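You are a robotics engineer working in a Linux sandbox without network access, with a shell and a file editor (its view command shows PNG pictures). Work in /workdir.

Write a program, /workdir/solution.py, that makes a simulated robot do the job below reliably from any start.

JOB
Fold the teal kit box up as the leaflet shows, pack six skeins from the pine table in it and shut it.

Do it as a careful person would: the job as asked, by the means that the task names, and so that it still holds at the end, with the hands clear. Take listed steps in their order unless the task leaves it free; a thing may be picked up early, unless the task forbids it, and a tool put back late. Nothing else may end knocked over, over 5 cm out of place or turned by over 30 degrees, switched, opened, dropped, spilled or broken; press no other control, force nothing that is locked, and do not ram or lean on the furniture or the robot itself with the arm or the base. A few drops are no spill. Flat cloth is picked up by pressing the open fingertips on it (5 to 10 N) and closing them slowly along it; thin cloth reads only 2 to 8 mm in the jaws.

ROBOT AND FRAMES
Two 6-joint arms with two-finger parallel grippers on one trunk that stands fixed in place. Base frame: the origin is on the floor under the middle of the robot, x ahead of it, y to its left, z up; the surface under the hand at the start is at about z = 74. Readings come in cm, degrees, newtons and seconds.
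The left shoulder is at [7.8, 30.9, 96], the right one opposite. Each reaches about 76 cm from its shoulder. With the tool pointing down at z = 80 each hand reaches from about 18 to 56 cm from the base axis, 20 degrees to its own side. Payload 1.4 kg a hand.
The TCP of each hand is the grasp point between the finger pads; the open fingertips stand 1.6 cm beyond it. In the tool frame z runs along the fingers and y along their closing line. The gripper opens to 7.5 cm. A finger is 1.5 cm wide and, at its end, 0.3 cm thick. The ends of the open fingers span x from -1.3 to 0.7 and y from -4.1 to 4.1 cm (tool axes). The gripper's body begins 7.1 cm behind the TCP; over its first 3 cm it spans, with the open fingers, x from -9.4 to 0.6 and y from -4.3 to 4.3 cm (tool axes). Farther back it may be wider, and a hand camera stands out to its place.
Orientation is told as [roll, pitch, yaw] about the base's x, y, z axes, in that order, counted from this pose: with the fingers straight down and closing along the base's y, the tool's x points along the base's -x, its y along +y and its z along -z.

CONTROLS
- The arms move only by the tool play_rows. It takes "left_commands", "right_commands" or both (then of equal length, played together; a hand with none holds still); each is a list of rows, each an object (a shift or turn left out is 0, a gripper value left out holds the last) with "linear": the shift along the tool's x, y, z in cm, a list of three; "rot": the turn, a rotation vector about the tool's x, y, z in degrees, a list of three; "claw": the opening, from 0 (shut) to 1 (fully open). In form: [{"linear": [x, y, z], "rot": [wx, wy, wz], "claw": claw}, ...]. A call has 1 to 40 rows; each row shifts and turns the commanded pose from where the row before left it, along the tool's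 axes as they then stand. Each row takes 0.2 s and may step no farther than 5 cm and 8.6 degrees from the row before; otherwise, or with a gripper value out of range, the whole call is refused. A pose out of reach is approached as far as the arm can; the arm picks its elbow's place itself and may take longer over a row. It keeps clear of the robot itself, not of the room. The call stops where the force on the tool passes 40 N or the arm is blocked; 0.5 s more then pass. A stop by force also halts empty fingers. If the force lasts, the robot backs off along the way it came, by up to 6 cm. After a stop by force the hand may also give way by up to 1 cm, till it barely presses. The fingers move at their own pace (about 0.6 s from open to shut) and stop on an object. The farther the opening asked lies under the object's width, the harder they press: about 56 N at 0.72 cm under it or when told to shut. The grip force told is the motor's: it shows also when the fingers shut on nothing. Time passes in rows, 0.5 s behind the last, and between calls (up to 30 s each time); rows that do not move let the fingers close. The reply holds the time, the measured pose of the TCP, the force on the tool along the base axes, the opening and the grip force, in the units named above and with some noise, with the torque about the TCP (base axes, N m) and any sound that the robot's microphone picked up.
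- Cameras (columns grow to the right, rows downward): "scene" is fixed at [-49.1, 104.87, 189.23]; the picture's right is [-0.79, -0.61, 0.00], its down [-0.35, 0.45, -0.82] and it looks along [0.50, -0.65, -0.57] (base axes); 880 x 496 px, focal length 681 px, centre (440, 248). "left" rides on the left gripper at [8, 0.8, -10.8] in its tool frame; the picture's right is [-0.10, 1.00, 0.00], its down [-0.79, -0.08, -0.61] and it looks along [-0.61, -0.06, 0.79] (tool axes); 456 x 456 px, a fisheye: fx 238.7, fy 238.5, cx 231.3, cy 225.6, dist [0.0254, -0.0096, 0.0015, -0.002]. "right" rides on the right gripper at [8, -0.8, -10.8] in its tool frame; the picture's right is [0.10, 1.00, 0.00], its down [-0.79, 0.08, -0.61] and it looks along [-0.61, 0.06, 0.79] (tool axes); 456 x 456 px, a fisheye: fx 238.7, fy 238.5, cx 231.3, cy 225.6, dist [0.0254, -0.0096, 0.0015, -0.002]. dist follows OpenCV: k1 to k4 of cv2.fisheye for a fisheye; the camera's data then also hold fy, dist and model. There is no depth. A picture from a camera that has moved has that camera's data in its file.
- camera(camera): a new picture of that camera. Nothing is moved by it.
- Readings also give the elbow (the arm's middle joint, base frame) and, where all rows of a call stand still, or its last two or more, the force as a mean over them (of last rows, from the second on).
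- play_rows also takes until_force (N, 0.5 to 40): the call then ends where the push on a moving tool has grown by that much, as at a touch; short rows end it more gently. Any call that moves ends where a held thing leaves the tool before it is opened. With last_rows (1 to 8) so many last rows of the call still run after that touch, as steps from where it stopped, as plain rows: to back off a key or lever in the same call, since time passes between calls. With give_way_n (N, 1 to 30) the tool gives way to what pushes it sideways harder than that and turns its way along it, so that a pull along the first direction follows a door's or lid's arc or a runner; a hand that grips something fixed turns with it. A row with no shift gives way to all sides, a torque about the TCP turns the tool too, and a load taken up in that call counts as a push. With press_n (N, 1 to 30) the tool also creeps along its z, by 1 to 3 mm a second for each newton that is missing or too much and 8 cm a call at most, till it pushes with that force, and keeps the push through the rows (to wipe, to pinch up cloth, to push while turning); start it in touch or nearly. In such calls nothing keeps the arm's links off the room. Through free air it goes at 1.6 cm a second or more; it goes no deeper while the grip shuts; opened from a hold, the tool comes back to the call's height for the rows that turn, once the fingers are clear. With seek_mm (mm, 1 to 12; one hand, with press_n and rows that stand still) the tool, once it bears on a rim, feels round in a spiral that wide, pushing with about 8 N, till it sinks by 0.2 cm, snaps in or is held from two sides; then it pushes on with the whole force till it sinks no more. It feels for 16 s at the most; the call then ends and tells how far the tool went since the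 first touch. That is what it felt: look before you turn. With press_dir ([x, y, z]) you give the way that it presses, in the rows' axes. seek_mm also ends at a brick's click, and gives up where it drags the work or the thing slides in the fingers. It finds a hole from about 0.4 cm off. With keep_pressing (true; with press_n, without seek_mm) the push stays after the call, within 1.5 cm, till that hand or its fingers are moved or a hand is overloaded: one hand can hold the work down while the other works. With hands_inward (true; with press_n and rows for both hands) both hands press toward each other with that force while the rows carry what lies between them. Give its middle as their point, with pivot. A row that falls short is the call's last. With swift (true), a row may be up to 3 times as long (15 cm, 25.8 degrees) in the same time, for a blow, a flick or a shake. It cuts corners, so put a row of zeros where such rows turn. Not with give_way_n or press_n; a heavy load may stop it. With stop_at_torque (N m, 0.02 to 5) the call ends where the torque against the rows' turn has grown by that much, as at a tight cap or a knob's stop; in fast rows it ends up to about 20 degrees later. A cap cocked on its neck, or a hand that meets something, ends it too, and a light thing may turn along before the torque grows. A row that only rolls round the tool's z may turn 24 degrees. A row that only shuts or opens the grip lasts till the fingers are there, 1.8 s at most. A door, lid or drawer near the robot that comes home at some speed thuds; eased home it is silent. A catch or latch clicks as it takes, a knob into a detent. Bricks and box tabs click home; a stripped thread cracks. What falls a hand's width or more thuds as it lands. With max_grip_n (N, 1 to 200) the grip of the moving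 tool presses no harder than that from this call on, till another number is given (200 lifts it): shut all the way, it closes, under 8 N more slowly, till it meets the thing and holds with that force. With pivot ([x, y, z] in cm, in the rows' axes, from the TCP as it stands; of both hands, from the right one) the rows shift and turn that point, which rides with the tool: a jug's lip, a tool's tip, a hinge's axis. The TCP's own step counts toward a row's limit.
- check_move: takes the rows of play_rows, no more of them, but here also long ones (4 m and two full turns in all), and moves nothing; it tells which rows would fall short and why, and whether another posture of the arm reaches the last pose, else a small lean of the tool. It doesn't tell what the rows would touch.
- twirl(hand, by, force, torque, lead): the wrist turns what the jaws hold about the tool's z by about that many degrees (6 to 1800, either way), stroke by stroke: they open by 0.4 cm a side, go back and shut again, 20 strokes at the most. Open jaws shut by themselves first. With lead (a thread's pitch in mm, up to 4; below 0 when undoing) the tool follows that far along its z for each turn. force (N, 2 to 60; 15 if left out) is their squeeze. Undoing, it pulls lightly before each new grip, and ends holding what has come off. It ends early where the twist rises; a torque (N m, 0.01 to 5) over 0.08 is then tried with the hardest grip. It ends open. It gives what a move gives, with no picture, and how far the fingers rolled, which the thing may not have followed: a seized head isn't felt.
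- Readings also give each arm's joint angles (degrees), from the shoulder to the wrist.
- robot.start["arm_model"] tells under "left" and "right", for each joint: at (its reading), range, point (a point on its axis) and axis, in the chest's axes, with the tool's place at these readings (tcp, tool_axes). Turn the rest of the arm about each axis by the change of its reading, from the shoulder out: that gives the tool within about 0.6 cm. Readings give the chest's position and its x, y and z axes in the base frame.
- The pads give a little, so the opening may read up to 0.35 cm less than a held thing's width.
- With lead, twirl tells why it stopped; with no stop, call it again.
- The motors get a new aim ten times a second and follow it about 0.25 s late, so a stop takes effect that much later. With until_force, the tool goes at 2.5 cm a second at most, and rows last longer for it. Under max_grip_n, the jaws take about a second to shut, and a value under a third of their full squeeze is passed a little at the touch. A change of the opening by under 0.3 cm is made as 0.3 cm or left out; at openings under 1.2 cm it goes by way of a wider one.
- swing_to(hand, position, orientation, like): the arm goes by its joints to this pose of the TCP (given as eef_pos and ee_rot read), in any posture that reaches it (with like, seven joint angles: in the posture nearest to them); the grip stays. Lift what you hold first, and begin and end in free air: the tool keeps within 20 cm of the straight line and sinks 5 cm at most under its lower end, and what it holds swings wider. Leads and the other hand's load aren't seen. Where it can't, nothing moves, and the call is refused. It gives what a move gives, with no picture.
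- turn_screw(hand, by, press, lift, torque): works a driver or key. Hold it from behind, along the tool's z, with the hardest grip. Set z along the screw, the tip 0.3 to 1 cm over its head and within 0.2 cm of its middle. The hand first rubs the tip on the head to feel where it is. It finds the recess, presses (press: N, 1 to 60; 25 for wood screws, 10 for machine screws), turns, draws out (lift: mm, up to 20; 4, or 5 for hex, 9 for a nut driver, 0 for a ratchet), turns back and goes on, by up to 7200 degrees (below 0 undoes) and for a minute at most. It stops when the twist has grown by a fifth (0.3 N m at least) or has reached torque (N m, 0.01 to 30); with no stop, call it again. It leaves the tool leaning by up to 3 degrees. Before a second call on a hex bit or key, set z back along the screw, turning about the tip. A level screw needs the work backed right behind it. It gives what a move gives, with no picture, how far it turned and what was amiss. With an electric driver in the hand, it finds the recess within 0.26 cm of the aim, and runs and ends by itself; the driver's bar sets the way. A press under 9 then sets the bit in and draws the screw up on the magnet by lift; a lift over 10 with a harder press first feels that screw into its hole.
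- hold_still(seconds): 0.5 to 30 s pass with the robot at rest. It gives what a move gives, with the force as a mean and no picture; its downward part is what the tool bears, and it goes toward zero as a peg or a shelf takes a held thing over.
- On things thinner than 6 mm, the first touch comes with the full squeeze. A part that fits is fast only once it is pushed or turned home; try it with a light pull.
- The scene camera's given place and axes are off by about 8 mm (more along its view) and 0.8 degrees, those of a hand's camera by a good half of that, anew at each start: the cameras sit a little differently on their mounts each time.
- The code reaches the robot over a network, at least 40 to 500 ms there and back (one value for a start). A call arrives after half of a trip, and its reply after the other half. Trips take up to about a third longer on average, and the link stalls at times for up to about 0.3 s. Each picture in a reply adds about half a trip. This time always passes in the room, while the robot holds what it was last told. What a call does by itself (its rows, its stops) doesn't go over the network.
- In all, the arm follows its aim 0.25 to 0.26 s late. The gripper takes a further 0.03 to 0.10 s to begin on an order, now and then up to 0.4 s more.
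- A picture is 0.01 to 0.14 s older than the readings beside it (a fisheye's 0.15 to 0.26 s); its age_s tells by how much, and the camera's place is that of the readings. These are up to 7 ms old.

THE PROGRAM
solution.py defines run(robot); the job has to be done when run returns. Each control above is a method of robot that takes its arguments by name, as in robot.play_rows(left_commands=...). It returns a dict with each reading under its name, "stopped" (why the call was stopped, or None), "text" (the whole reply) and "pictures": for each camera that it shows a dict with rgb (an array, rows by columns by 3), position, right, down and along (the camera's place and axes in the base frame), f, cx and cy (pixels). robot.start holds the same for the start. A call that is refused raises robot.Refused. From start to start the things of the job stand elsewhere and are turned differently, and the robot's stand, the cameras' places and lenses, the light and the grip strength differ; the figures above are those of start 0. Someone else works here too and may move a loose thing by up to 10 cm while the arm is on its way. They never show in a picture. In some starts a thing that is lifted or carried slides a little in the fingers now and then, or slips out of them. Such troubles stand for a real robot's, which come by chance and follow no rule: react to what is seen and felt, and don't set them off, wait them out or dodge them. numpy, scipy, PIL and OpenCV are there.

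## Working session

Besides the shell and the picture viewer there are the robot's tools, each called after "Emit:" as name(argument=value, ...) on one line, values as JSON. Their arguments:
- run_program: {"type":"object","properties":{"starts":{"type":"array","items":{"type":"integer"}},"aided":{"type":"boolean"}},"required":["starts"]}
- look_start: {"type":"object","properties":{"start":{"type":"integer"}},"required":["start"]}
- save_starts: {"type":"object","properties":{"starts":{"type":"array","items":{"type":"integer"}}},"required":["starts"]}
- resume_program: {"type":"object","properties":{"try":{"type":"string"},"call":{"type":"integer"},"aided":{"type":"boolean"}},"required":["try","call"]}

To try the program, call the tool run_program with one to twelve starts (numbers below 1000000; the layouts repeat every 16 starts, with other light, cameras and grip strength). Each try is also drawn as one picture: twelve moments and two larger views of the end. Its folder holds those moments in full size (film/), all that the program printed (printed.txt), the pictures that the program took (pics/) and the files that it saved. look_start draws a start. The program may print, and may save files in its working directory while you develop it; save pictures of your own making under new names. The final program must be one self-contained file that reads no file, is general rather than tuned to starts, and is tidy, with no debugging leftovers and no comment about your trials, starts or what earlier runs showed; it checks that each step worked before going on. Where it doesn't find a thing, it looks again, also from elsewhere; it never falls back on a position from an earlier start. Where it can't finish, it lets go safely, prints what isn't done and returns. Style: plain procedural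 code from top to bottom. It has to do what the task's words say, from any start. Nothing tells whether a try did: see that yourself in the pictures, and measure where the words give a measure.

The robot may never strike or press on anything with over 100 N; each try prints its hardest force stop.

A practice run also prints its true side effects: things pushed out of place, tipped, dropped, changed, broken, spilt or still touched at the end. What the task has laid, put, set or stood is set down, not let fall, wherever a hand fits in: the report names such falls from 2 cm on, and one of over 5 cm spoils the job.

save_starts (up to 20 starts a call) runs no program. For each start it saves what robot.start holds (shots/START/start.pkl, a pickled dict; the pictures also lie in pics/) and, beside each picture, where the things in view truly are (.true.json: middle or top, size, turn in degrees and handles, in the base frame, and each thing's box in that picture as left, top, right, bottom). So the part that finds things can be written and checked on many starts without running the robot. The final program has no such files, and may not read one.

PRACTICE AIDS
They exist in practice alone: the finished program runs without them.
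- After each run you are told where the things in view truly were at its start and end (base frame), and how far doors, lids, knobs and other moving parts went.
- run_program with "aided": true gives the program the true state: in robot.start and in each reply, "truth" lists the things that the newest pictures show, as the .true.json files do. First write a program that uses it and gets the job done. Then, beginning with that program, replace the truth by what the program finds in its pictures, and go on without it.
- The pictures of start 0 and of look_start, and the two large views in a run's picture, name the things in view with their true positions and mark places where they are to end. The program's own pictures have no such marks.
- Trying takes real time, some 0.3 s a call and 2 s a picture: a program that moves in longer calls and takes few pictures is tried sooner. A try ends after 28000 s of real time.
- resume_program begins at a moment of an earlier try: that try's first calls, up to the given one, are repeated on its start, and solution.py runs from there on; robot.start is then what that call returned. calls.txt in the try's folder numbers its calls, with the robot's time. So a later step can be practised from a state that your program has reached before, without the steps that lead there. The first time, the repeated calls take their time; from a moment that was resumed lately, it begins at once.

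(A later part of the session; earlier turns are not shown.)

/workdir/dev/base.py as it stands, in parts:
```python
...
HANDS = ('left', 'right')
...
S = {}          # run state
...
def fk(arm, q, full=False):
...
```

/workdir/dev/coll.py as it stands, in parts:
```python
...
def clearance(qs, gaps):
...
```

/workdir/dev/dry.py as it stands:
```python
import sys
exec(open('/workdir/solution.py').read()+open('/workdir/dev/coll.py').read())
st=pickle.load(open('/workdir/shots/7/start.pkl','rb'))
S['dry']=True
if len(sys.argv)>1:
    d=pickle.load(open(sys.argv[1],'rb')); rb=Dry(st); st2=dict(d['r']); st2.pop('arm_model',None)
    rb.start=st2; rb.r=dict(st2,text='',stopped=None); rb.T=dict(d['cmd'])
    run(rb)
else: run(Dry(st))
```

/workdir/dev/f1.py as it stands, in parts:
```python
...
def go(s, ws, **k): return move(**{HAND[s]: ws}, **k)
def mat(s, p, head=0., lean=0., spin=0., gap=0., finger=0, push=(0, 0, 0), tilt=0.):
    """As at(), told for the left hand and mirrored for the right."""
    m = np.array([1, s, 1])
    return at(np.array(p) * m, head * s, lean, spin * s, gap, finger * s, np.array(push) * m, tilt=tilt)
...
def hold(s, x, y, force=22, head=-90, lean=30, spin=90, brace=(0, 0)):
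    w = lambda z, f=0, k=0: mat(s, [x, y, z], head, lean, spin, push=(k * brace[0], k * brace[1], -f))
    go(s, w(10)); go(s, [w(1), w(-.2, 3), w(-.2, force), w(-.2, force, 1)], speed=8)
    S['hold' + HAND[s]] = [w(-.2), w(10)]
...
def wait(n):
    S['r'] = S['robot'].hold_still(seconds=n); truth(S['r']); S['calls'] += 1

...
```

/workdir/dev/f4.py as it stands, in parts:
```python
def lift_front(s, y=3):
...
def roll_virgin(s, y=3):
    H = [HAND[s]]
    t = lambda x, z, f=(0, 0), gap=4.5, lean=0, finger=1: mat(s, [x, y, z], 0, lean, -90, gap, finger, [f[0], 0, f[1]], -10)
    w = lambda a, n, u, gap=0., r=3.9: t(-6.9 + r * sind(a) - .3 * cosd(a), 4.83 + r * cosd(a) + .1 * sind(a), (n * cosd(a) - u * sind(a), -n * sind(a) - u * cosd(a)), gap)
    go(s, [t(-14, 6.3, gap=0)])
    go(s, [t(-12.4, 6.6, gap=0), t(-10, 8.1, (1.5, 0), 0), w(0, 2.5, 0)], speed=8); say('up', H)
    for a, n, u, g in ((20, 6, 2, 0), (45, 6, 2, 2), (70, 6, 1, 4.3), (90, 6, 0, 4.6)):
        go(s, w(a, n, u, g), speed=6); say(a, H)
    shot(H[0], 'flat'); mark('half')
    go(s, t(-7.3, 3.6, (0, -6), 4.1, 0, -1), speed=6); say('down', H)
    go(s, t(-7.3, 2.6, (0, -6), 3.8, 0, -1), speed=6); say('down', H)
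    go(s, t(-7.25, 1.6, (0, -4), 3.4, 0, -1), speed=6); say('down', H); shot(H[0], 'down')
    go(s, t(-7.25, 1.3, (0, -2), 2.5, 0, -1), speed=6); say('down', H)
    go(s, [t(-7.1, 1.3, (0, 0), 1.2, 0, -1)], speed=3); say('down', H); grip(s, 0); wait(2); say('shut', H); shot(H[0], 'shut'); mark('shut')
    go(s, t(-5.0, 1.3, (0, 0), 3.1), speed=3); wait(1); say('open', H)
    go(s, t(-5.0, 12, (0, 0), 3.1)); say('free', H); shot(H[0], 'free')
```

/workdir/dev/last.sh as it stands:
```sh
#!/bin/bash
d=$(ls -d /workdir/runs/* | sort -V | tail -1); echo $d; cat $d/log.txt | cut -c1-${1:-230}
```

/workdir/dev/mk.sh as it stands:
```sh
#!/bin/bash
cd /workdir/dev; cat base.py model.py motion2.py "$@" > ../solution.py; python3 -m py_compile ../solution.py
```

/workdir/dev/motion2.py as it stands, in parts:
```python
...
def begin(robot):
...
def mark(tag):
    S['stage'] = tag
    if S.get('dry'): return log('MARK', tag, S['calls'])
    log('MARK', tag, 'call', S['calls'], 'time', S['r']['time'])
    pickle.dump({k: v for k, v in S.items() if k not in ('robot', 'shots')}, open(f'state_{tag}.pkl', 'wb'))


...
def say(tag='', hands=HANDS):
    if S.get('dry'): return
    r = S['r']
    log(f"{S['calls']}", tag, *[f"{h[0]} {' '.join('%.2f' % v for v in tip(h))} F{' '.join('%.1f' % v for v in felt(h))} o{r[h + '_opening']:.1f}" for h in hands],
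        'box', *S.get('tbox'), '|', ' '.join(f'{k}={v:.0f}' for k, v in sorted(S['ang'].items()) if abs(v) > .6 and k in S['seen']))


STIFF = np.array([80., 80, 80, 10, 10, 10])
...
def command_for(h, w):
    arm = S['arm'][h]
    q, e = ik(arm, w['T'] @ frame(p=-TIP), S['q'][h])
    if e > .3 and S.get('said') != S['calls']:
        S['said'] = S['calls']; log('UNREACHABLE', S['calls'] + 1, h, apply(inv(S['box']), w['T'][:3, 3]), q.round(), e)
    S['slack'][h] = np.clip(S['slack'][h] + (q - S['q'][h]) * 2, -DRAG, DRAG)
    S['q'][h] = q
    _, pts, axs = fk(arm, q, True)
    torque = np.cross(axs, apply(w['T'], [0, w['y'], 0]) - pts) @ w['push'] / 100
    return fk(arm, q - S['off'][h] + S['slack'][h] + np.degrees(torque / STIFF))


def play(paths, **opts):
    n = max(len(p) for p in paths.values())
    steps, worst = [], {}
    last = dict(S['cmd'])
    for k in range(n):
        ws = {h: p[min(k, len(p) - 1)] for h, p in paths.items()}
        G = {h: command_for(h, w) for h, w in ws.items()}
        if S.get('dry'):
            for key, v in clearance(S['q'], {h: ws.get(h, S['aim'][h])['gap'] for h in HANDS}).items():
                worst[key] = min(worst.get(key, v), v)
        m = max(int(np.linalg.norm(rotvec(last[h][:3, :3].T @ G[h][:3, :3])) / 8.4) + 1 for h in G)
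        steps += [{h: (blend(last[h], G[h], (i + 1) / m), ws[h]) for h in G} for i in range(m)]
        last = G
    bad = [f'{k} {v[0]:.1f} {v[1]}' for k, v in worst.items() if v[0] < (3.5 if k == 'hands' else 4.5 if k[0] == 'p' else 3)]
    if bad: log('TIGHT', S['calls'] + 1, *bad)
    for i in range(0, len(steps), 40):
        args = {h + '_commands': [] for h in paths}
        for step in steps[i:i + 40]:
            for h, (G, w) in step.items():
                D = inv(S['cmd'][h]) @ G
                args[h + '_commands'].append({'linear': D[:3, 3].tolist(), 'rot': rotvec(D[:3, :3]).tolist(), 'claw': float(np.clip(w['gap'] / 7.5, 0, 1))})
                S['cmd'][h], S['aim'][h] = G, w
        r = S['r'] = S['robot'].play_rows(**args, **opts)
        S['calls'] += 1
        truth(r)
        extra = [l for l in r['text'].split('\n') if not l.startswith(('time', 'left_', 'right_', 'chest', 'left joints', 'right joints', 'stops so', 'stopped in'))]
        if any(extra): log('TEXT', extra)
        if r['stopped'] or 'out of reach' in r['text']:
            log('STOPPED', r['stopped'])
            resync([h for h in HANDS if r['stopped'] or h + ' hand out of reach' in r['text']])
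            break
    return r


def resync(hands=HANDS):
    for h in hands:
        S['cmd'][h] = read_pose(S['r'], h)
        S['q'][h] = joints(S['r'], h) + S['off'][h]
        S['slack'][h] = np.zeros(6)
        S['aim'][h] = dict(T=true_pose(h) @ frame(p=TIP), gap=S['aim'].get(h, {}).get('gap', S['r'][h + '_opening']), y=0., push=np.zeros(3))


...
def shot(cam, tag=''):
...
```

Emit:
run_program(starts=[7], aided=true)

```text
start 7: the program ran to its end; ended at 196 s after 94 calls; force stops 0; side effects: kit box is still touched; picture: runs/035_start7/film.png
truly, at the start (base frame, cm): teal kit box middle [38.8, 3.0, 74.1], turned -88.0 degrees; skein middle [23.3, -20.6, 75.3], turned -82.0 degrees; teal kit box inside top [39.0, 3.0, 74.3], turned -88.0 degrees; skein middle [47.6, 26.2, 75.3], turned -132.0 degrees; skein middle [30.4, 23.2, 75.3], turned -168.0 degrees; skein middle [47.4, -24.0, 75.3], turned 50.0 degrees; skein middle [39.3, 24.1, 75.3], turned -139.0 degrees; skein middle [30.8, -19.7, 75.3], turned -31.0 degrees; teal kit box right front ear middle [29.7, -9.3, 74.1], turned to -0.0 degrees (shut 90.0, open 0.0); teal kit box right side middle [39.2, -9.0, 74.1], turned to 0.0 degrees (shut 90.0, open 0.0); teal kit box left side middle [38.5, 15.0, 74.1], turned to 0.0 degrees (shut 90.0, open 0.0); teal kit box left front ear middle [29.0, 14.7, 74.1], turned to -0.0 degrees (shut 90.0, open 0.0); teal kit box front wall middle [29.5, 2.7, 74.1], turned to -0.0 degrees (shut 90.0, open 0.0); teal kit box wall top middle [26.8, 2.7, 74.1], turned to -0.0 degrees (shut 90.0, open 0.0); teal kit box inner wall middle [24.2, 2.6, 74.1], turned to -0.0 degrees (shut 90.0, open 0.0); teal kit box right back ear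 middle [48.4, -8.7, 74.1], turned to 0.0 degrees (shut 90.0, open 0.0)
truly, at the end (base frame, cm): teal kit box middle [40.5, 3.2, 74.1], turned -100.0 degrees; skein middle [23.3, -20.6, 75.3], turned -82.0 degrees; teal kit box inside top [40.6, 3.2, 74.3], turned -100.0 degrees; skein middle [47.6, 26.2, 75.3], turned -132.0 degrees; skein middle [30.4, 23.2, 75.3], turned -168.0 degrees; skein middle [47.4, -24.0, 75.3], turned 50.0 degrees; skein middle [39.3, 24.0, 75.3], turned -139.0 degrees; skein middle [30.8, -19.7, 75.3], turned -31.0 degrees; teal kit box inner wall middle [26.4, 5.7, 76.5], turned to 1.0 degrees (shut 90.0, open 0.0); teal kit box back wall middle [49.6, 1.6, 74.2], turned to 0.1 degrees (shut 90.0, open 0.0); teal kit box left side middle [42.2, 12.8, 76.5], turned to 89.3 degrees (shut 90.0, open 0.0); teal kit box left back ear middle [51.3, 12.0, 76.5], turned to -17.6 degrees (shut 90.0, open 0.0); teal kit box wall top middle [28.9, 5.3, 75.6], turned to 1.2 degrees (shut 90.0, open 0.0); teal kit box right front ear middle [32.0, -2.4, 76.8], turned to 74.8 degrees (shut 90.0, open 0.0); teal kit box front wall middle [31.4, 4.8, 74.8], turned to 16.6 degrees (shut 90.0, open 0.0); teal kit box left front ear middle [35.0, 11.1, 76.5], turned to 86.3 degrees (shut 90.0, open 0.0)
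truly, parts that move: teal kit box right front ear turns from 90 (shut) to 0 (open) degrees: -0 at the start, -77.4 to 128.3 on the way, 74.8 at the end; teal kit box right side turns from 90 (shut) to 0 (open) degrees: 0 at the start, 0 to 160.4 on the way, 84.3 at the end; teal kit box left side turns from 90 (shut) to 0 (open) degrees: 0 at the start, 0 to 160.4 on the way, 89.3 at the end; teal kit box left front ear turns from 90 (shut) to 0 (open) degrees: -0 at the start, -77.2 to 147.7 on the way, 86.3 at the end; teal kit box front wall turns from 90 (shut) to 0 (open) degrees: -0 at the start, -0 to 35.6 on the way, 16.6 at the end; teal kit box wall top turns from 90 (shut) to 0 (open) degrees: -0 at the start, -0 to 1.3 on the way, 1.2 at the end; teal kit box inner wall turns from 90 (shut) to 0 (open) degrees: -0 at the start, -0 to 1.1 on the way, 1 at the end; teal kit box right back ear turns from 90 (shut) to 0 (open) degrees: 0 at the start, -77.4 to 0 on the way, -41.1 at the end
```

```bash
cd /workdir; dev/last.sh 200 | grep -v "edge\| lift\| rest\| under\|pinch\|[0-9]\.0 l"
```

```text
/workdir/runs/035_start7
8 135 r 0.15 -7.20 2.26 F-0.5 2.6 -2.0 o7.5 box 38.8 3.0 74.1 2.0 0 | sideR=134
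9 top r 0.04 -6.78 1.39 F0.9 9.6 -20.6 o7.4 box 38.8 3.0 74.1 2.0 0 | bearR=-24 fearR=-24 sideR=146
10 top r 0.05 -6.39 0.75 F0.6 7.4 -18.0 o7.5 box 38.8 3.0 74.1 2.0 0 | bearR=-76 fearR=-76 sideR=160
11 top r 0.06 -6.37 0.73 F0.5 7.2 -17.7 o7.4 box 38.8 3.0 74.1 2.0 0 | bearR=-77 fearR=-77 sideR=160
12 free r -0.00 -12.95 8.68 F-0.0 -0.4 1.8 o7.5 box 38.8 3.0 74.1 2.0 0 | bearR=-44 fearR=-44 sideR=95
22 135 l -0.06 7.29 2.42 F0.3 -3.2 -1.7 o7.5 box 38.8 2.9 74.1 2.0 0 | bearR=-44 fearR=-44 sideL=132 sideR=95
23 top l -0.12 6.80 1.50 F0.7 -9.9 -20.5 o7.4 box 38.8 2.9 74.1 2.0 0 | bearL=-26 bearR=-44 fearL=-26 fearR=-44 sideL=147 sideR=95
24 top l -0.10 6.47 0.90 F0.4 -7.6 -17.5 o7.4 box 38.9 2.9 74.1 2.0 0 | bearL=-76 bearR=-44 fearL=-76 fearR=-44 sideL=160 sideR=95
25 top l -0.10 6.45 0.88 F0.4 -7.5 -17.4 o7.4 box 38.9 2.9 74.1 2.0 0 | bearL=-77 bearR=-44 fearL=-77 fearR=-44 sideL=160 sideR=95
26 free l -0.14 13.07 8.93 F-0.1 0.3 1.3 o7.5 box 38.9 2.9 74.1 2.0 0 | bearR=-44 fearL=-44 fearR=-44 sideL=95 sideR=95
MARK sides call 28 time 69.1
31 down l -10.28 14.12 2.48 F-0.0 -0.2 0.5 o7.5 box 38.9 3.0 74.1 2.0 0 | bearR=-44 fearL=-44 sideL=95 sideR=95
35 top l -3.04 7.59 2.39 F-0.6 0.9 -0.5 o0.2 box 38.5 3.4 74.1 3.0 0 | bearL=-44 bearR=-44 fearL=148 sideL=88 sideR=91
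37 free l -6.55 6.49 7.89 F0.0 -0.1 1.1 o3.0 box 38.6 3.5 74.1 2.0 0 | bearR=-44 fearL=87 sideL=89 sideR=91
42 down r -10.36 -14.09 2.48 F0.0 -0.0 -0.2 o7.5 box 38.6 3.5 74.1 2.0 0 | bearL=-44 fearL=87 fearR=-44 sideL=89 sideR=90
46 top r -5.53 -6.85 3.00 F2.3 -1.1 -1.0 o0.2 box 40.9 4.0 74.3 -11.0 1 | back=1 bearL=-43 fearL=87 fearR=128 sideL=89 sideR=85
48 free r -6.59 -6.64 8.04 F-0.2 0.1 0.9 o3.0 box 41.1 3.8 74.1 -10.0 0 | bearL=-43 fearL=87 fearR=75 sideL=89 sideR=85
MARK ears call 51 time 135.8
UNREACHABLE 52 left [1.18, 8.85, 8.33] [21.0, 68.0, 37.0, 88.0, 82.0, 12.0] 1.32
57 top l -3.55 10.00 6.74 F2.0 -0.3 -8.2 o0.2 box 35.5 5.0 78.2 -10.0 35 | back=-1 bearL=-5 bearR=-41 fearL=87 front=35 sideL=91
UNREACHABLE 60 left [1.0, 9.85, 1.8] [21.0, 81.0, 26.0, 88.0, 86.0, 11.0] 2.35
60 back l 2.87 9.34 1.42 F0.2 0.1 1.6 o0.2 box 40.5 3.3 74.4 -10.0 2 | back=2 bearL=-6 fearL=86 front=17 rim=1 sideL=89
UNREACHABLE 62 left [1.0, 9.85, 3.87] [21.0, 82.0, 20.0, 88.0, 86.0, 11.0] 5.47
62 free l 4.33 9.07 7.41 F0.1 0.2 0.8 o4.0 box 40.5 3.2 74.2 -10.0 0 | bearL=-18 fearL=86 front=17 sideL=89 sideR=84
MARK tipped call 63 time 155.2
UNREACHABLE 64 left [1.37, 9.38, 8.33] [22.0, 72.0, 28.0, 88.0, 83.0, 6.0] 9.03
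UNREACHABLE 65 left [4.0, 4.4, 8.5] [23.0, 74.0, 25.0, 84.0, 65.0, -22.0] 7.73
TEXT ['right hand out of reach, approached as far as the arm can: row 12 (row 12: the arm would meet the other arm; short by 1.1 cm and 2.0 degrees)']
STOPPED None
TEXT ['right hand out of reach, approached as far as the arm can: row 1 (row 1: the arm would meet the other arm; short by 1.2 cm and 2.0 degrees)']
STOPPED None
TEXT ['right hand out of reach, approached as far as the arm can: row 1 (row 1: the arm would meet the other arm; short by 2.1 cm and 3.0 degrees)']
STOPPED None
68 35 r -15.83 -3.94 4.60 F0.0 0.0 0.0 o3.0 box 40.5 3.2 74.1 -10.0 0 | bearL=-18 fearL=86 fearR=75 front=17 inner=1 rim=1 sideL=89
TEXT ['right hand out of reach, approached as far as the arm can: row 1 (row 1: the arm would meet the other arm; short by 1.8 cm and 1.0 degrees)']
STOPPED None
69 50 r -15.83 -3.94 4.60 F0.0 0.0 0.0 o3.0 box 40.5 3.2 74.1 -10.0 0 | bearL=-18 fearL=86 fearR=75 front=17 inner=1 rim=1 sideL=89
TEXT ['right hand out of reach, approached as far as the arm can: row 1 (row 1: the arm would meet the other arm; short by 2.2 cm and 2.0 degrees)']
STOPPED None
70 65 r -15.84 -3.93 4.60 F0.0 0.0 0.0 o3.0 box 40.5 3.2 74.1 -10.0 0 | bearL=-18 fearL=86 fearR=75 front=17 inner=1 rim=1 sideL=89
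TEXT ['right hand out of reach, approached as far as the arm can: row 1 (row 1: the arm would meet the other arm; short by 1.9 cm and 1.0 degrees)']
STOPPED None
71 80 r -15.84 -3.93 4.60 F0.0 0.0 0.0 o3.0 box 40.5 3.2 74.1 -10.0 0 | bearL=-18 fearL=86 fearR=75 front=17 inner=1 rim=1 sideL=89
TEXT ['right hand out of reach, approached as far as the arm can: row 1 (row 1: the arm would meet the other arm; short by 1.9 cm and 1.0 degrees)']
STOPPED None
72 92 r -15.84 -3.93 4.60 F0.0 0.0 0.0 o3.0 box 40.5 3.2 74.1 -10.0 0 | bearL=-18 fearL=86 fearR=75 front=17 inner=1 rim=1 sideL=89
TEXT ['right hand out of reach, approached as far as the arm can: row 1 (row 1: the arm would meet the other arm; short by 3.1 cm and 2.0 degrees)']
STOPPED None
74 free r -15.83 -3.91 4.60 F0.0 0.0 0.0 o3.0 box 40.5 3.2 74.1 -10.0 0 | bearL=-18 fearL=86 fearR=75 front=17 inner=1 rim=1 sideL=89
MARK front call 74 time 174.3
TEXT ['right hand out of reach, approached as far as the arm can: row 1 (row 1: the arm would meet the other arm; short by 1.5 cm and 1.0 degrees)']
STOPPED None
TEXT ['right hand out of reach, approached as far as the arm can: row 1 (row 1: the arm would meet the other arm; short by 1.9 cm and 2.0 degrees)']
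STOPPED None
76 up r -15.75 -3.91 4.61 F0.0 0.0 0.0 o0.0 box 40.5 3.2 74.1 -10.0 0 | bearL=-18 fearL=86 fearR=75 front=17 inner=1 rim=1 sideL=89
TEXT ['right hand out of reach, approached as far as the arm can: row 1 (row 1: the arm would meet the other arm; short by 1.6 cm and 1.0 degrees)']
STOPPED None
77 20 r -15.75 -3.90 4.61 F0.0 0.0 0.0 o0.0 box 40.5 3.2 74.1 -10.0 0 | bearL=-18 fearL=86 fearR=75 front=17 inner=1 rim=1 sideL=89
TEXT ['right hand out of reach, approached as far as the arm can: row 1 (row 1: the arm would meet the other arm; short by 1.3 cm and 0.0 degrees)']
STOPPED None
78 45 r -15.75 -3.89 4.61 F0.0 0.0 0.0 o0.2 box 40.5 3.2 74.1 -10.0 0 | bearL=-18 fearL=86 fearR=75 front=17 inner=1 rim=1 sideL=89
TEXT ['right hand out of reach, approached as far as the arm can: row 1 (row 1: the arm would meet the other arm; short by 1.2 cm and 0.0 degrees)']
STOPPED None
79 70 r -15.75 -3.89 4.62 F0.0 0.0 0.0 o2.3 box 40.5 3.2 74.1 -10.0 0 | bearL=-18 fearL=86 fearR=75 front=17 inner=1 rim=1 sideL=89
TEXT ['right hand out of reach, approached as far as the arm can: row 1 (row 1: the arm would meet the other arm; short by 1.2 cm and 1.0 degrees)']
STOPPED None
80 90 r -15.76 -3.88 4.62 F0.0 0.0 0.0 o4.3 box 40.5 3.2 74.1 -10.0 0 | bearL=-18 fearL=86 fearR=75 front=17 inner=1 rim=1 sideL=89
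MARK half call 81 time 181.7
TEXT ['right hand out of reach, approached as far as the arm can: row 1 (row 1: the arm would meet the other arm; short by 1.4 cm and 0.0 degrees)']
STOPPED None
82 down r -15.76 -3.87 4.62 F0.0 0.0 0.0 o4.6 box 40.5 3.2 74.1 -10.0 0 | bearL=-18 fearL=86 fearR=75 front=17 inner=1 rim=1 sideL=89
TEXT ['right hand out of reach, approached as far as the arm can: row 1 (row 1: the arm would meet the other arm; short by 1.4 cm and 0.0 degrees)']
STOPPED None
83 down r -15.77 -3.83 4.65 F0.0 0.0 0.0 o4.1 box 40.5 3.2 74.1 -10.0 0 | bearL=-18 fearL=86 fearR=75 front=17 inner=1 rim=1 sideL=89
TEXT ['right hand out of reach, approached as far as the arm can: row 1 (row 1: the arm would meet the other arm; short by 1.5 cm and 0.0 degrees)']
STOPPED None
84 down r -15.76 -3.83 4.65 F0.0 0.0 0.0 o3.8 box 40.5 3.2 74.1 -10.0 0 | bearL=-18 fearL=86 fearR=75 front=17 inner=1 rim=1 sideL=89
TEXT ['right hand out of reach, approached as far as the arm can: row 1 (row 1: the arm would meet the other arm; short by 1.3 cm and 0.0 degrees)']
STOPPED None
86 down r -15.77 -3.82 4.65 F0.0 0.0 0.0 o3.3 box 40.5 3.2 74.1 -10.0 0 | bearL=-18 fearL=86 fearR=75 front=17 inner=1 rim=1 sideL=89
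TEXT ['right hand out of reach, approached as far as the arm can: row 1 (row 1: the arm would meet the other arm; short by 0.8 cm and 0.0 degrees)']
STOPPED None
87 down r -15.77 -3.81 4.65 F0.0 0.0 0.0 o2.4 box 40.5 3.2 74.1 -10.0 0 | bearL=-18 fearL=86 fearR=75 front=17 inner=1 rim=1 sideL=89
89 shut r -15.77 -3.80 4.65 F0.0 0.0 0.0 o0.0 box 40.5 3.2 74.1 -10.0 0 | bearL=-18 fearL=86 fearR=75 front=17 inner=1 rim=1 sideL=89
MARK shut call 90 time 191.3
TEXT ['right hand out of reach, approached as far as the arm can: row 1 (row 1: the arm would meet the other arm; short by 0.8 cm and 0.0 degrees)']
STOPPED None
92 open r -15.75 -3.80 4.66 F0.0 0.0 0.0 o0.2 box 40.5 3.2 74.1 -10.0 0 | bearL=-18 fearL=86 fearR=75 front=17 inner=1 rim=1 sideL=89
TEXT ['right hand out of reach, approached as far as the arm can: row 1 (row 1: the arm would meet the other arm; short by 3.7 cm and 1.0 degrees)']
STOPPED None
93 free r -15.74 -3.80 4.65 F0.0 0.0 0.0 o3.1 box 40.5 3.2 74.1 -10.0 0 | bearL=-18 fearL=86 fearR=75 front=17 inner=1 rim=1 sideL=89
MARK rolled call 94 time 195.7
```

```bash
cd /workdir/dev
python3 - <<'EOF'
s=open('motion2.py').read()
s=s.replace("""            resync([h for h in HANDS if r['stopped'] or h + ' hand out of reach' in r['text']])
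""","""            resync([h for h in HANDS if r['stopped'] or h + ' hand out of reach' in r['text']])
            if 'out of reach' in r['text']: raise SystemExit
""")
open('motion2.py','w').write(s)
EOF
cat > e8.py <<'EOF'

def run(robot):
    begin(robot)
    hold(1, 4, 4.4, 30, -130, 28, 98)
    lift_front(-1, 4); mark('front')
    roll_virgin(-1, 4); mark('rolled')
EOF
./mk.sh f1.py f2.py f3.py f4.py e8.py; python3 dry.py ../runs/034_start7/state_tipped.pkl
```

```text
resumed /workdir/runs/034_start7/state_tipped.pkl
TIGHT 64 platr 3.5 body
TIGHT 65 platr 4.2 body
MARK front 72
MARK half 79
MARK shut 88
MARK rolled 92
```

Emit:
resume_program(try="034_start7", call=61, aided=true)

```text
start 7: the program ran to its end; ended at 159 s after 8 calls; force stops 0; side effects: kit box is still touched; kit box inner is still touched; picture: runs/036_start7/film.png
truly, at the start (base frame, cm): teal kit box middle [38.8, 3.0, 74.1], turned -88.0 degrees; skein middle [23.3, -20.6, 75.3], turned -82.0 degrees; teal kit box inside top [39.0, 3.0, 74.3], turned -88.0 degrees; skein middle [47.6, 26.2, 75.3], turned -132.0 degrees; skein middle [30.4, 23.2, 75.3], turned -168.0 degrees; skein middle [47.4, -24.0, 75.3], turned 50.0 degrees; skein middle [39.3, 24.1, 75.3], turned -139.0 degrees; skein middle [30.8, -19.7, 75.3], turned -31.0 degrees; teal kit box right front ear middle [29.7, -9.3, 74.1], turned to -0.0 degrees (shut 90.0, open 0.0); teal kit box right side middle [39.2, -9.0, 74.1], turned to 0.0 degrees (shut 90.0, open 0.0); teal kit box left side middle [38.5, 15.0, 74.1], turned to 0.0 degrees (shut 90.0, open 0.0); teal kit box left front ear middle [29.0, 14.7, 74.1], turned to -0.0 degrees (shut 90.0, open 0.0); teal kit box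 front wall middle [29.5, 2.7, 74.1], turned to -0.0 degrees (shut 90.0, open 0.0); teal kit box wall top middle [26.8, 2.7, 74.1], turned to -0.0 degrees (shut 90.0, open 0.0); teal kit box inner wall middle [24.2, 2.6, 74.1], turned to -0.0 degrees (shut 90.0, open 0.0); teal kit box right back ear middle [48.4, -8.7, 74.1], turned to 0.0 degrees (shut 90.0, open 0.0)
truly, at the end (base frame, cm): teal kit box middle [38.8, 2.8, 74.1], turned -89.0 degrees; skein middle [23.3, -20.6, 75.3], turned -82.0 degrees; teal kit box inside top [39.0, 2.8, 74.3], turned -89.0 degrees; skein middle [47.6, 26.2, 75.3], turned -132.0 degrees; skein middle [30.4, 23.2, 75.3], turned -168.0 degrees; skein middle [47.4, -24.0, 75.3], turned 50.0 degrees; skein middle [39.2, 24.3, 75.3], turned -138.0 degrees; skein middle [30.8, -19.7, 75.3], turned -31.0 degrees; teal kit box inner wall middle [27.9, 2.5, 80.6], turned to 8.8 degrees (shut 90.0, open 0.0); teal kit box back wall middle [48.1, 3.0, 74.2], turned to 0.1 degrees (shut 90.0, open 0.0); teal kit box left side middle [38.6, 12.5, 76.5], turned to 88.2 degrees (shut 90.0, open 0.0); teal kit box wall top middle [28.9, 2.6, 78.2], turned to 9.8 degrees (shut 90.0, open 0.0); teal kit box left back ear middle [47.6, 13.7, 76.5], turned to -21.2 degrees (shut 90.0, open 0.0); teal kit box right front ear middle [32.2, -4.2, 76.6], turned to 86.4 degrees (shut 90.0, open 0.0); teal kit box front wall middle [30.5, 2.6, 76.0], turned to 52.2 degrees (shut 90.0, open 0.0); teal kit box left front ear middle [31.9, 9.4, 76.6], turned to 86.7 degrees (shut 90.0, open 0.0)
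truly, parts that move: teal kit box right front ear turns from 90 (shut) to 0 (open) degrees: -0 at the start, -46.8 to 148.2 on the way, 86.4 at the end; teal kit box right side turns from 90 (shut) to 0 (open) degrees: 0 at the start, 0 to 151.6 on the way, 88.2 at the end; teal kit box left side turns from 90 (shut) to 0 (open) degrees: 0 at the start, 0 to 151.7 on the way, 88.2 at the end; teal kit box left front ear turns from 90 (shut) to 0 (open) degrees: -0 at the start, -46.9 to 148.7 on the way, 86.7 at the end; teal kit box front wall turns from 90 (shut) to 0 (open) degrees: -0 at the start, -0 to 52.2 on the way, 52.2 at the end; teal kit box wall top turns from 90 (shut) to 0 (open) degrees: -0 at the start, -0.2 to 9.8 on the way, 9.8 at the end; teal kit box inner wall turns from 90 (shut) to 0 (open) degrees: -0 at the start, -0 to 8.8 on the way, 8.8 at the end; teal kit box right back ear turns from 90 (shut) to 0 (open) degrees: 0 at the start, -46.7 to 0 on the way, -21.1 at the end
```

```bash
cd /workdir; dev/last.sh 200
```

```text
/workdir/runs/036_start7
resumed /workdir/runs/034_start7/state_tipped.pkl
65 edge r -16.42 -4.13 2.60 F3.8 0.2 -0.1 o3.0 box 38.8 2.8 74.1 1.0 0 | bearL=-21 fearL=87 fearR=86 front=17 sideL=88
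66 35 r -15.51 -4.12 4.62 F4.2 0.5 -1.4 o3.0 box 38.8 2.8 74.1 1.0 0 | bearL=-21 fearL=87 fearR=86 front=28 inner=1 rim=2 sideL=88
67 50 r -14.03 -4.13 6.41 F4.5 0.6 -1.5 o3.0 box 38.8 2.8 74.1 1.0 0 | bearL=-21 fearL=87 fearR=86 front=38 inner=5 rim=6 sideL=88
68 65 r -11.54 -4.10 7.99 F4.3 0.7 -4.0 o3.0 box 38.8 2.8 74.1 1.0 0 | bearL=-21 fearL=87 fearR=86 front=52 inner=9 rim=10 sideL=88
TEXT ['right hand out of reach, approached as far as the arm can: row 1 (row 1: the arm would meet the other arm; short by 1.1 cm and 0.0 degrees)']
STOPPED None
```

```bash
cd /workdir/dev; python3 - <<'EOF'
s=open('motion2.py').read()
s=s.replace("    return fk(arm, q - S['off'][h] + S['slack'][h] + np.degrees(torque / STIFF))","    S.setdefault('qc', {})[h] = q + np.degrees(torque / STIFF)\n    return fk(arm, q - S['off'][h] + S['slack'][h] + np.degrees(torque / STIFF))")
s=s.replace("clearance(S['q'], {h","clearance({**S['q'], **S['qc']}, {h")
s=s.replace("if v[0] < (3.5 if k == 'hands' else 4.5 if k[0] == 'p' else 3)]","if v[0] < (4.5 if k == 'hands' else 4.5 if k[0] == 'p' else 1)]")
open('motion2.py','w').write(s)
EOF
./mk.sh f1.py f2.py f3.py f4.py e8.py; python3 dry.py ../runs/034_start7/state_tipped.pkl
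cat > e8.py <<'EOF'

def run(robot):
    begin(robot)
    hold(1, 5, 4.4, 24, -125, 28, 98)
    lift_front(-1, 5.5); mark('front')
    roll_virgin(-1, 5.5); mark('rolled')
EOF
./mk.sh f1.py f2.py f3.py f4.py e8.py; python3 dry.py ../runs/034_start7/state_tipped.pkl
```

```text
resumed /workdir/runs/034_start7/state_tipped.pkl
TIGHT 63 tablel -3.3 body
TIGHT 64 tablel -3.3 body platr 3.5 body
TIGHT 65 tablel -3.3 body platr 4.2 body
TIGHT 66 tablel -3.3 body
TIGHT 67 tablel -3.3 body
TIGHT 68 tablel -3.3 body
TIGHT 69 tablel -3.3 body
TIGHT 70 tablel -3.3 body
TIGHT 72 tablel -3.3 body
MARK front 72
TIGHT 73 tablel -3.3 body
TIGHT 74 tablel -3.3 body
TIGHT 75 tablel -3.3 body
TIGHT 76 tablel -3.3 body
TIGHT 77 tablel -3.3 body
TIGHT 78 tablel -3.3 body
MARK half 79
TIGHT 80 tablel -3.3 body
TIGHT 81 tablel -3.3 body
TIGHT 82 tablel -3.3 body
TIGHT 84 tablel -3.3 body
TIGHT 85 tablel -3.3 body
MARK shut 88
TIGHT 89 tablel -3.3 body
TIGHT 91 tablel -3.3 body
MARK rolled 92
resumed /workdir/runs/034_start7/state_tipped.pkl
TIGHT 63 tablel -1.8 body
TIGHT 64 tablel -1.8 body platr 3.6 body
TIGHT 65 tablel -1.8 body platr 4.2 body
TIGHT 66 tablel -1.8 body
TIGHT 67 tablel -1.8 body
TIGHT 68 tablel -1.8 body
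TIGHT 69 tablel -1.8 body
TIGHT 70 tablel -1.8 body
TIGHT 72 tablel -1.8 body
MARK front 72
TIGHT 73 tablel -1.8 body
TIGHT 74 tablel -1.8 body
TIGHT 75 tablel -1.8 body
TIGHT 76 tablel -1.8 body
TIGHT 77 tablel -1.8 body
TIGHT 78 tablel -1.8 body
MARK half 79
TIGHT 80 tablel -1.8 body
TIGHT 81 tablel -1.8 body
TIGHT 82 tablel -1.8 body
TIGHT 84 tablel -1.8 body
TIGHT 85 tablel -1.8 body
MARK shut 88
TIGHT 89 tablel -1.8 body
TIGHT 91 tablel -1.8 body
MARK rolled 92
```

Emit:
resume_program(try="034_start7", call=61, aided=true)

```text
start 7: the program ran to its end; ended at 188 s after 31 calls; force stops 0; side effects: kit box is still touched; kit box right front ear is still touched; kit box inner is still touched; picture: runs/037_start7/film.png
truly, at the start (base frame, cm): teal kit box middle [38.8, 3.0, 74.1], turned -88.0 degrees; skein middle [23.3, -20.6, 75.3], turned -82.0 degrees; teal kit box inside top [39.0, 3.0, 74.3], turned -88.0 degrees; skein middle [47.6, 26.2, 75.3], turned -132.0 degrees; skein middle [30.4, 23.2, 75.3], turned -168.0 degrees; skein middle [47.4, -24.0, 75.3], turned 50.0 degrees; skein middle [39.3, 24.1, 75.3], turned -139.0 degrees; skein middle [30.8, -19.7, 75.3], turned -31.0 degrees; teal kit box right front ear middle [29.7, -9.3, 74.1], turned to -0.0 degrees (shut 90.0, open 0.0); teal kit box right side middle [39.2, -9.0, 74.1], turned to 0.0 degrees (shut 90.0, open 0.0); teal kit box left side middle [38.5, 15.0, 74.1], turned to 0.0 degrees (shut 90.0, open 0.0); teal kit box left front ear middle [29.0, 14.7, 74.1], turned to -0.0 degrees (shut 90.0, open 0.0); teal kit box front wall middle [29.5, 2.7, 74.1], turned to -0.0 degrees (shut 90.0, open 0.0); teal kit box wall top middle [26.8,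 2.7, 74.1], turned to -0.0 degrees (shut 90.0, open 0.0); teal kit box inner wall middle [24.2, 2.6, 74.1], turned to -0.0 degrees (shut 90.0, open 0.0); teal kit box right back ear middle [48.4, -8.7, 74.1], turned to 0.0 degrees (shut 90.0, open 0.0)
truly, at the end (base frame, cm): teal kit box middle [37.9, 2.3, 79.3], turned -92.0 degrees; skein middle [23.3, -20.6, 75.3], turned -82.0 degrees; teal kit box inside top [38.1, 2.3, 79.4], turned -92.0 degrees; skein middle [47.6, 26.2, 75.3], turned -132.0 degrees; skein middle [30.4, 23.2, 75.3], turned -168.0 degrees; skein middle [47.4, -24.0, 75.3], turned 50.0 degrees; skein middle [39.2, 24.3, 75.3], turned -138.0 degrees; skein middle [30.8, -19.7, 75.3], turned -31.0 degrees; teal kit box right front ear middle [32.9, -4.3, 85.0], turned to 84.4 degrees (shut 90.0, open 0.0); teal kit box left side middle [39.4, 11.9, 81.1], turned to 92.0 degrees (shut 90.0, open 0.0); teal kit box back wall middle [46.2, 1.9, 75.4], turned to 14.9 degrees (shut 90.0, open 0.0); teal kit box front wall middle [31.5, 2.6, 85.0], turned to 51.4 degrees (shut 90.0, open 0.0); teal kit box left back ear middle [47.1, 13.0, 76.9], turned to -34.1 degrees (shut 90.0, open 0.0); teal kit box wall top middle [31.0, 2.7, 87.6], turned to -0.2 degrees (shut 90.0, open 0.0); teal kit box right side middle [38.7, -7.5, 81.7], turned to 86.4 degrees (shut 90.0, open 0.0); teal kit box inner wall middle [30.7, 2.8, 90.3], turned to 4.6 degrees (shut 90.0, open 0.0)
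truly, parts that move: teal kit box right front ear turns from 90 (shut) to 0 (open) degrees: -0 at the start, -0 to 90.2 on the way, 84.4 at the end; teal kit box right side turns from 90 (shut) to 0 (open) degrees: 0 at the start, 0 to 88.2 on the way, 86.4 at the end; teal kit box left side turns from 90 (shut) to 0 (open) degrees: 0 at the start, 0 to 92 on the way, 92 at the end; teal kit box left front ear turns from 90 (shut) to 0 (open) degrees: -0 at the start, -0 to 87.5 on the way, 87.5 at the end; teal kit box front wall turns from 90 (shut) to 0 (open) degrees: -0 at the start, -0 to 90.6 on the way, 51.4 at the end; teal kit box wall top turns from 90 (shut) to 0 (open) degrees: -0 at the start, -0.2 to 15.8 on the way, -0.2 at the end; teal kit box inner wall turns from 90 (shut) to 0 (open) degrees: -0 at the start, -0 to 29.4 on the way, 4.6 at the end; teal kit box right back ear turns from 90 (shut) to 0 (open) degrees: 0 at the start, -21.1 to 0 on the way, -21.1 at the end
```

```bash
cd /workdir; dev/last.sh 200
```

```text
/workdir/runs/037_start7
resumed /workdir/runs/034_start7/state_tipped.pkl
65 edge r -16.47 -5.64 2.54 F3.9 0.2 -0.0 o3.0 box 38.8 2.8 74.1 1.0 0 | bearL=-21 fearL=87 fearR=86 front=17 sideL=88
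66 35 r -15.60 -5.65 4.49 F4.3 0.4 -1.0 o3.0 box 38.8 2.8 74.1 1.0 0 | bearL=-21 fearL=87 fearR=86 front=28 inner=1 rim=2 sideL=88
67 50 r -14.12 -5.65 6.32 F4.5 0.5 -1.0 o3.0 box 38.8 2.8 74.1 1.0 0 | bearL=-21 fearL=87 fearR=86 front=37 inner=5 rim=6 sideL=88
68 65 r -11.36 -5.58 7.82 F4.0 0.6 -3.4 o3.0 box 38.8 2.8 74.1 1.0 0 | bearL=-21 fearL=87 fearR=86 front=54 inner=8 rim=9 sideL=88
69 80 r -7.97 -5.31 8.20 F2.4 -0.1 -0.6 o3.0 box 38.8 2.8 74.1 1.0 0 | bearL=-21 fearR=88 front=76 inner=6 rim=8 sideL=88 sideR=88
70 92 r -5.84 -5.37 8.23 F2.2 -0.1 -0.1 o3.0 box 38.8 2.8 74.1 1.0 0 | bearL=-21 fearR=90 front=90 inner=6 rim=8 sideL=88 sideR=88
72 free r -14.46 -5.50 6.85 F0.0 -0.1 1.1 o3.0 box 38.8 2.8 74.1 1.0 0 | bearL=-21 fearL=88 fearR=87 front=50 inner=1 rim=1 sideL=88
MARK front call 72 time 165.7
74 up r -7.26 -5.65 9.15 F3.3 0.6 -3.1 o0.2 box 38.7 2.8 74.1 1.0 0 | bearL=-21 fearR=89 front=82 inner=7 rim=2 sideL=88 sideR=88
75 20 r -6.21 -5.73 9.10 F6.3 0.7 -7.5 o0.2 box 38.7 2.8 74.1 1.0 0 | bearL=-21 fearR=90 front=91 inner=2 rim=1 sideL=88 sideR=88
76 45 r -4.05 -5.68 7.17 F2.5 0.2 -3.5 o2.0 box 38.7 2.8 74.1 1.0 0 | bearL=-21 fearR=90 front=90 inner=15 rim=7 sideL=88 sideR=88
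77 70 r -4.38 -6.21 4.84 F1.2 -0.0 -0.9 o4.4 box 38.7 2.8 74.1 1.0 0 | bearL=-21 fearR=88 front=74 inner=12 rim=5 sideL=88 sideR=88
78 90 r -4.52 -6.52 3.14 F0.2 -0.0 0.6 o4.7 box 38.7 2.8 74.1 1.0 0 | bearL=-21 fearR=88 front=71 inner=13 rim=5 sideL=88 sideR=88
MARK half call 79 time 173.0
80 down r -8.74 -6.54 2.38 F1.2 0.0 -1.1 o4.1 box 38.7 2.8 74.1 1.0 0 | bearL=-21 fearR=88 front=73 inner=12 rim=5 sideL=88 sideR=88
81 down r -8.80 -6.54 1.35 F1.2 0.1 -1.1 o3.8 box 38.7 2.8 74.1 1.0 0 | bearL=-21 fearR=88 front=73 inner=12 rim=5 sideL=88 sideR=88
STOPPED stopped in row 1 (right hand): the held thing left the tool; the commanded pose is now the measured one
82 down r -7.31 -6.54 1.11 F0.0 0.0 0.0 o3.4 box 38.9 2.8 74.2 1.0 0 | bearL=-21 fearR=88 front=71 inner=13 rim=5 sideL=88 sideR=88
84 down r -8.49 -6.36 1.05 F1.4 0.8 -1.8 o3.4 box 39.0 2.9 74.1 0.0 0 | bearL=-21 fearR=88 front=70 inner=12 rim=5 sideL=88 sideR=88
85 down r -7.89 -6.25 1.06 F0.9 0.9 -0.2 o3.4 box 39.0 2.9 74.1 0.0 0 | bearL=-21 fearR=88 front=70 inner=12 rim=5 sideL=88 sideR=88
87 shut r -7.89 -6.24 1.06 F0.9 0.9 -0.3 o3.4 box 39.0 2.9 74.1 0.0 0 | bearL=-21 fearR=88 front=70 inner=12 rim=5 sideL=88 sideR=88
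MARK shut call 88 time 182.7
90 open r -5.74 -6.21 1.01 F0.9 0.9 -0.6 o3.4 box 39.0 2.9 74.1 0.0 0 | bearL=-21 fearR=88 front=70 inner=12 rim=5 sideL=88 sideR=88
91 free r -5.09 -6.59 10.15 F-2.3 1.1 7.0 o3.4 box 37.9 2.3 79.3 -2.0 29 | back=15 bearL=-34 fearR=84 front=51 inner=5 sideL=92 sideR=86
MARK rolled call 92 time 187.4
```

```bash
cd /workdir/dev; sed -i 's/    go(s, \[t(-14, 6.3, gap=0)\])/    go(s, [t(-14.3, 10, gap=3, finger=-1), t(-14.3, 10, gap=0), t(-14.3, 10, gap=0), t(-14.3, 6.1, gap=0)])/' f4.py
sed -i "s/if k\[0\] == 'p' else 1)\]/if k[0] == 'p' else -4)]/" motion2.py
cat > e8.py <<'EOF'

def run(robot):
    begin(robot)
    roll_virgin(-1, 5.5); mark('rolled')
EOF
./mk.sh f1.py f2.py f3.py f4.py e8.py; python3 dry.py ../runs/037_start7/state_front.pkl
```

```text
resumed /workdir/runs/037_start7/state_front.pkl
MARK half 79
MARK shut 88
MARK rolled 92
```

Emit:
resume_program(try="037_start7", call=72, aided=true)

```text
start 7: the program ran to its end; ended at 189 s after 20 calls; force stops 0; side effects: kit box is still touched; picture: runs/038_start7/film.png
truly, at the start (base frame, cm): teal kit box middle [38.8, 3.0, 74.1], turned -88.0 degrees; skein middle [23.3, -20.6, 75.3], turned -82.0 degrees; teal kit box inside top [39.0, 3.0, 74.3], turned -88.0 degrees; skein middle [47.6, 26.2, 75.3], turned -132.0 degrees; skein middle [30.4, 23.2, 75.3], turned -168.0 degrees; skein middle [47.4, -24.0, 75.3], turned 50.0 degrees; skein middle [39.3, 24.1, 75.3], turned -139.0 degrees; skein middle [30.8, -19.7, 75.3], turned -31.0 degrees; teal kit box right front ear middle [29.7, -9.3, 74.1], turned to -0.0 degrees (shut 90.0, open 0.0); teal kit box right side middle [39.2, -9.0, 74.1], turned to 0.0 degrees (shut 90.0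, open 0.0); teal kit box left side middle [38.5, 15.0, 74.1], turned to 0.0 degrees (shut 90.0, open 0.0); teal kit box left front ear middle [29.0, 14.7, 74.1], turned to -0.0 degrees (shut 90.0, open 0.0); teal kit box front wall middle [29.5, 2.7, 74.1], turned to -0.0 degrees (shut 90.0, open 0.0); teal kit box wall top middle [26.8, 2.7, 74.1], turned to -0.0 degrees (shut 90.0, open 0.0); teal kit box inner wall middle [24.2, 2.6, 74.1], turned to -0.0 degrees (shut 90.0, open 0.0); teal kit box right back ear middle [48.4, -8.7, 74.1], turned to 0.0 degrees (shut 90.0, open 0.0)
truly, at the end (base frame, cm): teal kit box middle [38.9, 2.7, 74.1], turned -88.0 degrees; skein middle [23.3, -20.6, 75.3], turned -82.0 degrees; teal kit box inside top [39.1, 2.7, 74.3], turned -88.0 degrees; skein middle [47.6, 26.2, 75.3], turned -132.0 degrees; skein middle [30.4, 23.2, 75.3], turned -168.0 degrees; skein middle [47.4, -24.0, 75.3], turned 50.0 degrees; skein middle [39.2, 24.3, 75.3], turned -138.0 degrees; skein middle [30.8, -19.7, 75.3], turned -31.0 degrees; teal kit box back wall middle [48.2, 3.0, 74.2], turned to 0.3 degrees (shut 90.0, open 0.0); teal kit box left back ear middle [47.6, 13.7, 76.5], turned to -21.2 degrees (shut 90.0, open 0.0); teal kit box left side middle [38.6, 12.4, 76.5], turned to 88.2 degrees (shut 90.0, open 0.0); teal kit box inner wall middle [31.4, 2.5, 79.7], turned to 41.5 degrees (shut 90.0, open 0.0); teal kit box right front ear middle [32.4, -4.3, 76.6], turned to 87.3 degrees (shut 90.0, open 0.0); teal kit box wall top middle [29.3, 2.4, 78.2], turned to 55.9 degrees (shut 90.0, open 0.0); teal kit box left front ear middle [32.0, 9.3, 76.6], turned to 87.5 degrees (shut 90.0, open 0.0); teal kit box front wall middle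 [30.6, 2.5, 76.0], turned to 52.2 degrees (shut 90.0, open 0.0)
truly, parts that move: teal kit box right front ear turns from 90 (shut) to 0 (open) degrees: -0 at the start, -0 to 91.6 on the way, 87.3 at the end; teal kit box right side turns from 90 (shut) to 0 (open) degrees: 0 at the start, 0 to 90.2 on the way, 89.7 at the end; teal kit box left side turns from 90 (shut) to 0 (open) degrees: 0 at the start, 0 to 90.2 on the way, 88.2 at the end; teal kit box left front ear turns from 90 (shut) to 0 (open) degrees: -0 at the start, -0 to 87.5 on the way, 87.5 at the end; teal kit box front wall turns from 90 (shut) to 0 (open) degrees: -0 at the start, -0 to 90.6 on the way, 52.2 at the end; teal kit box wall top turns from 90 (shut) to 0 (open) degrees: -0 at the start, -0.2 to 98.2 on the way, 55.9 at the end; teal kit box inner wall turns from 90 (shut) to 0 (open) degrees: -0 at the start, -0 to 77.1 on the way, 41.5 at the end; teal kit box right back ear turns from 90 (shut) to 0 (open) degrees: 0 at the start, -21.1 to 0 on the way, -21.1 at the end
```

```bash
cd /workdir; dev/last.sh 200
```

```text
/workdir/runs/038_start7
resumed /workdir/runs/037_start7/state_front.pkl
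74 up r -6.57 -5.71 8.62 F1.3 0.4 0.8 o0.0 box 38.8 2.8 74.1 1.0 0 | bearL=-21 fearR=90 front=90 inner=3 rim=4 sideL=88 sideR=88
75 20 r -5.15 -5.79 8.20 F3.6 0.5 -2.2 o0.0 box 38.8 2.8 74.1 1.0 0 | bearL=-21 fearR=90 front=91 inner=12 rim=15 sideL=88 sideR=88
76 45 r -4.30 -5.78 7.56 F2.9 0.5 -5.7 o2.0 box 38.9 2.7 74.1 2.0 0 | bearL=-21 fearR=91 front=91 inner=14 rim=30 sideL=88 sideR=88
77 70 r -3.28 -5.67 5.77 F0.5 -0.0 -3.9 o4.3 box 38.9 2.7 74.1 2.0 0 | bearL=-21 fearR=92 front=91 inner=13 rim=63 sideL=88 sideR=88
78 90 r -3.19 -5.64 4.25 F-0.2 -0.2 -4.2 o4.6 box 38.9 2.7 74.1 2.0 0 | bearL=-21 fearR=92 front=91 inner=11 rim=89 sideL=89 sideR=89
MARK half call 79 time 173.9
80 down r -7.35 -5.69 3.47 F0.0 0.2 -6.0 o4.0 box 38.9 2.7 74.1 2.0 0 | bearL=-21 fearR=91 front=91 inner=14 rim=98 sideL=90 sideR=90
81 down r -7.03 -5.54 2.68 F-0.3 0.4 -7.1 o3.7 box 38.9 2.7 74.1 2.0 0 | bearL=-21 fearR=90 front=90 inner=25 rim=98 sideL=90 sideR=90
82 down r -7.01 -5.48 2.16 F0.3 0.9 -8.6 o3.4 box 38.9 2.7 74.1 2.0 0 | bearL=-21 fearR=90 front=90 inner=35 rim=98 sideL=90 sideR=90
84 down r -7.03 -5.43 1.80 F0.2 0.7 -5.9 o2.5 box 38.9 2.7 74.1 2.0 0 | bearL=-21 fearR=90 front=90 inner=53 rim=98 sideL=90 sideR=90
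85 down r -6.60 -5.47 1.86 F-0.4 0.9 -3.1 o1.8 box 38.9 2.7 74.1 2.0 0 | bearL=-21 fearR=90 front=89 inner=73 rim=89 sideL=90 sideR=90
87 shut r -6.58 -5.51 1.87 F-0.5 1.0 -3.5 o1.8 box 38.9 2.7 74.1 2.0 0 | bearL=-21 fearR=90 front=89 inner=77 rim=86 sideL=90 sideR=90
MARK shut call 88 time 184.5
90 open r -4.17 -5.35 1.94 F-0.6 0.6 -2.9 o3.1 box 38.9 2.7 74.1 2.0 0 | bearL=-21 fearR=90 front=88 inner=62 rim=85 sideL=90 sideR=90
91 free r -5.02 -5.59 11.93 F-0.4 0.2 0.5 o3.1 box 38.9 2.7 74.1 2.0 0 | bearL=-21 fearL=88 fearR=87 front=52 inner=42 rim=56 sideL=88
MARK rolled call 92 time 188.7
```

```bash
cd /workdir/dev
python3 - <<'EOF'
import pickle
d=pickle.load(open('/workdir/runs/038_start7/state_shut.pkl','rb')); print(d['r']['text']); print(d['ang'])
EOF
cat > e8.py <<'EOF'

def run(robot):
    begin(robot)
    s = -1; H = ['right']; y = 5.5
    t = lambda x, z, f=(0, 0), gap=0., lean=0, finger=0: mat(s, [x, y, z], 0, lean, -90, gap, finger, [f[0], 0, f[1]], -10)
    for z in (1.8, 2.1, 2.4, 2.8):
        go(s, t(-6.5, z), speed=3); wait(1); say((z, S['r']['right_gripper_force']), H)
    shot('right'); shot('left')
    go(s, t(-6.5, 2.4, gap=3), speed=3); wait(1); say('open', H); shot('right')
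EOF
./mk.sh f1.py f2.py f3.py f4.py e8.py
```

```text
time: 184.5
left_eef_pos: [44.34, 7.71, 75.42]
left_ee_rot: [-27.8, 3.4, -25.8]
left_force: [1.3, -0.6, 24.1]
left_mean force: [1.28, 0.27, 24.54]
left_ft_torque: [-0.13, -0.02, 0.0]
left_opening: 0.0
left_gripper_force: 34.9
left_joint angles: [20.8, 68.9, 0.0, 54.0, 63.1, 62.6, -5.7]
left_elbow: [30.9, 20.6, 105.51]
right_eef_pos: [32.75, -2.34, 78.07]
right_ee_rot: [-3.5, -9.8, 90.6]
right_force: [-1.0, -0.1, 3.1]
right_mean force: [-0.21, 1.01, 3.09]
right_ft_torque: [-0.01, -0.71, 0.12]
right_opening: 1.75
right_gripper_force: 41.0
right_joint angles: [48.6, 35.6, 0.0, 104.7, 30.1, 86.0, -41.4]
right_elbow: [17.51, -16.99, 117.5]
chest position: [-0.03, -0.02, 96.01]
chest axes: [[1.0, 0.0, 0.0005], [0.0, 1.0, 0.0001], [-0.0005, -0.0001, 1.0]]
{'fearR': 89.6, 'sideR': 89.8, 'sideL': 89.8, 'fearL': 87.5, 'front': 89.4, 'rim': 85.6, 'inner': 77.1, 'bearR': -21.1, 'back': 0.2, 'bearL': -21.2, 'lid': -0.0, 'wingL': 0.0}
```

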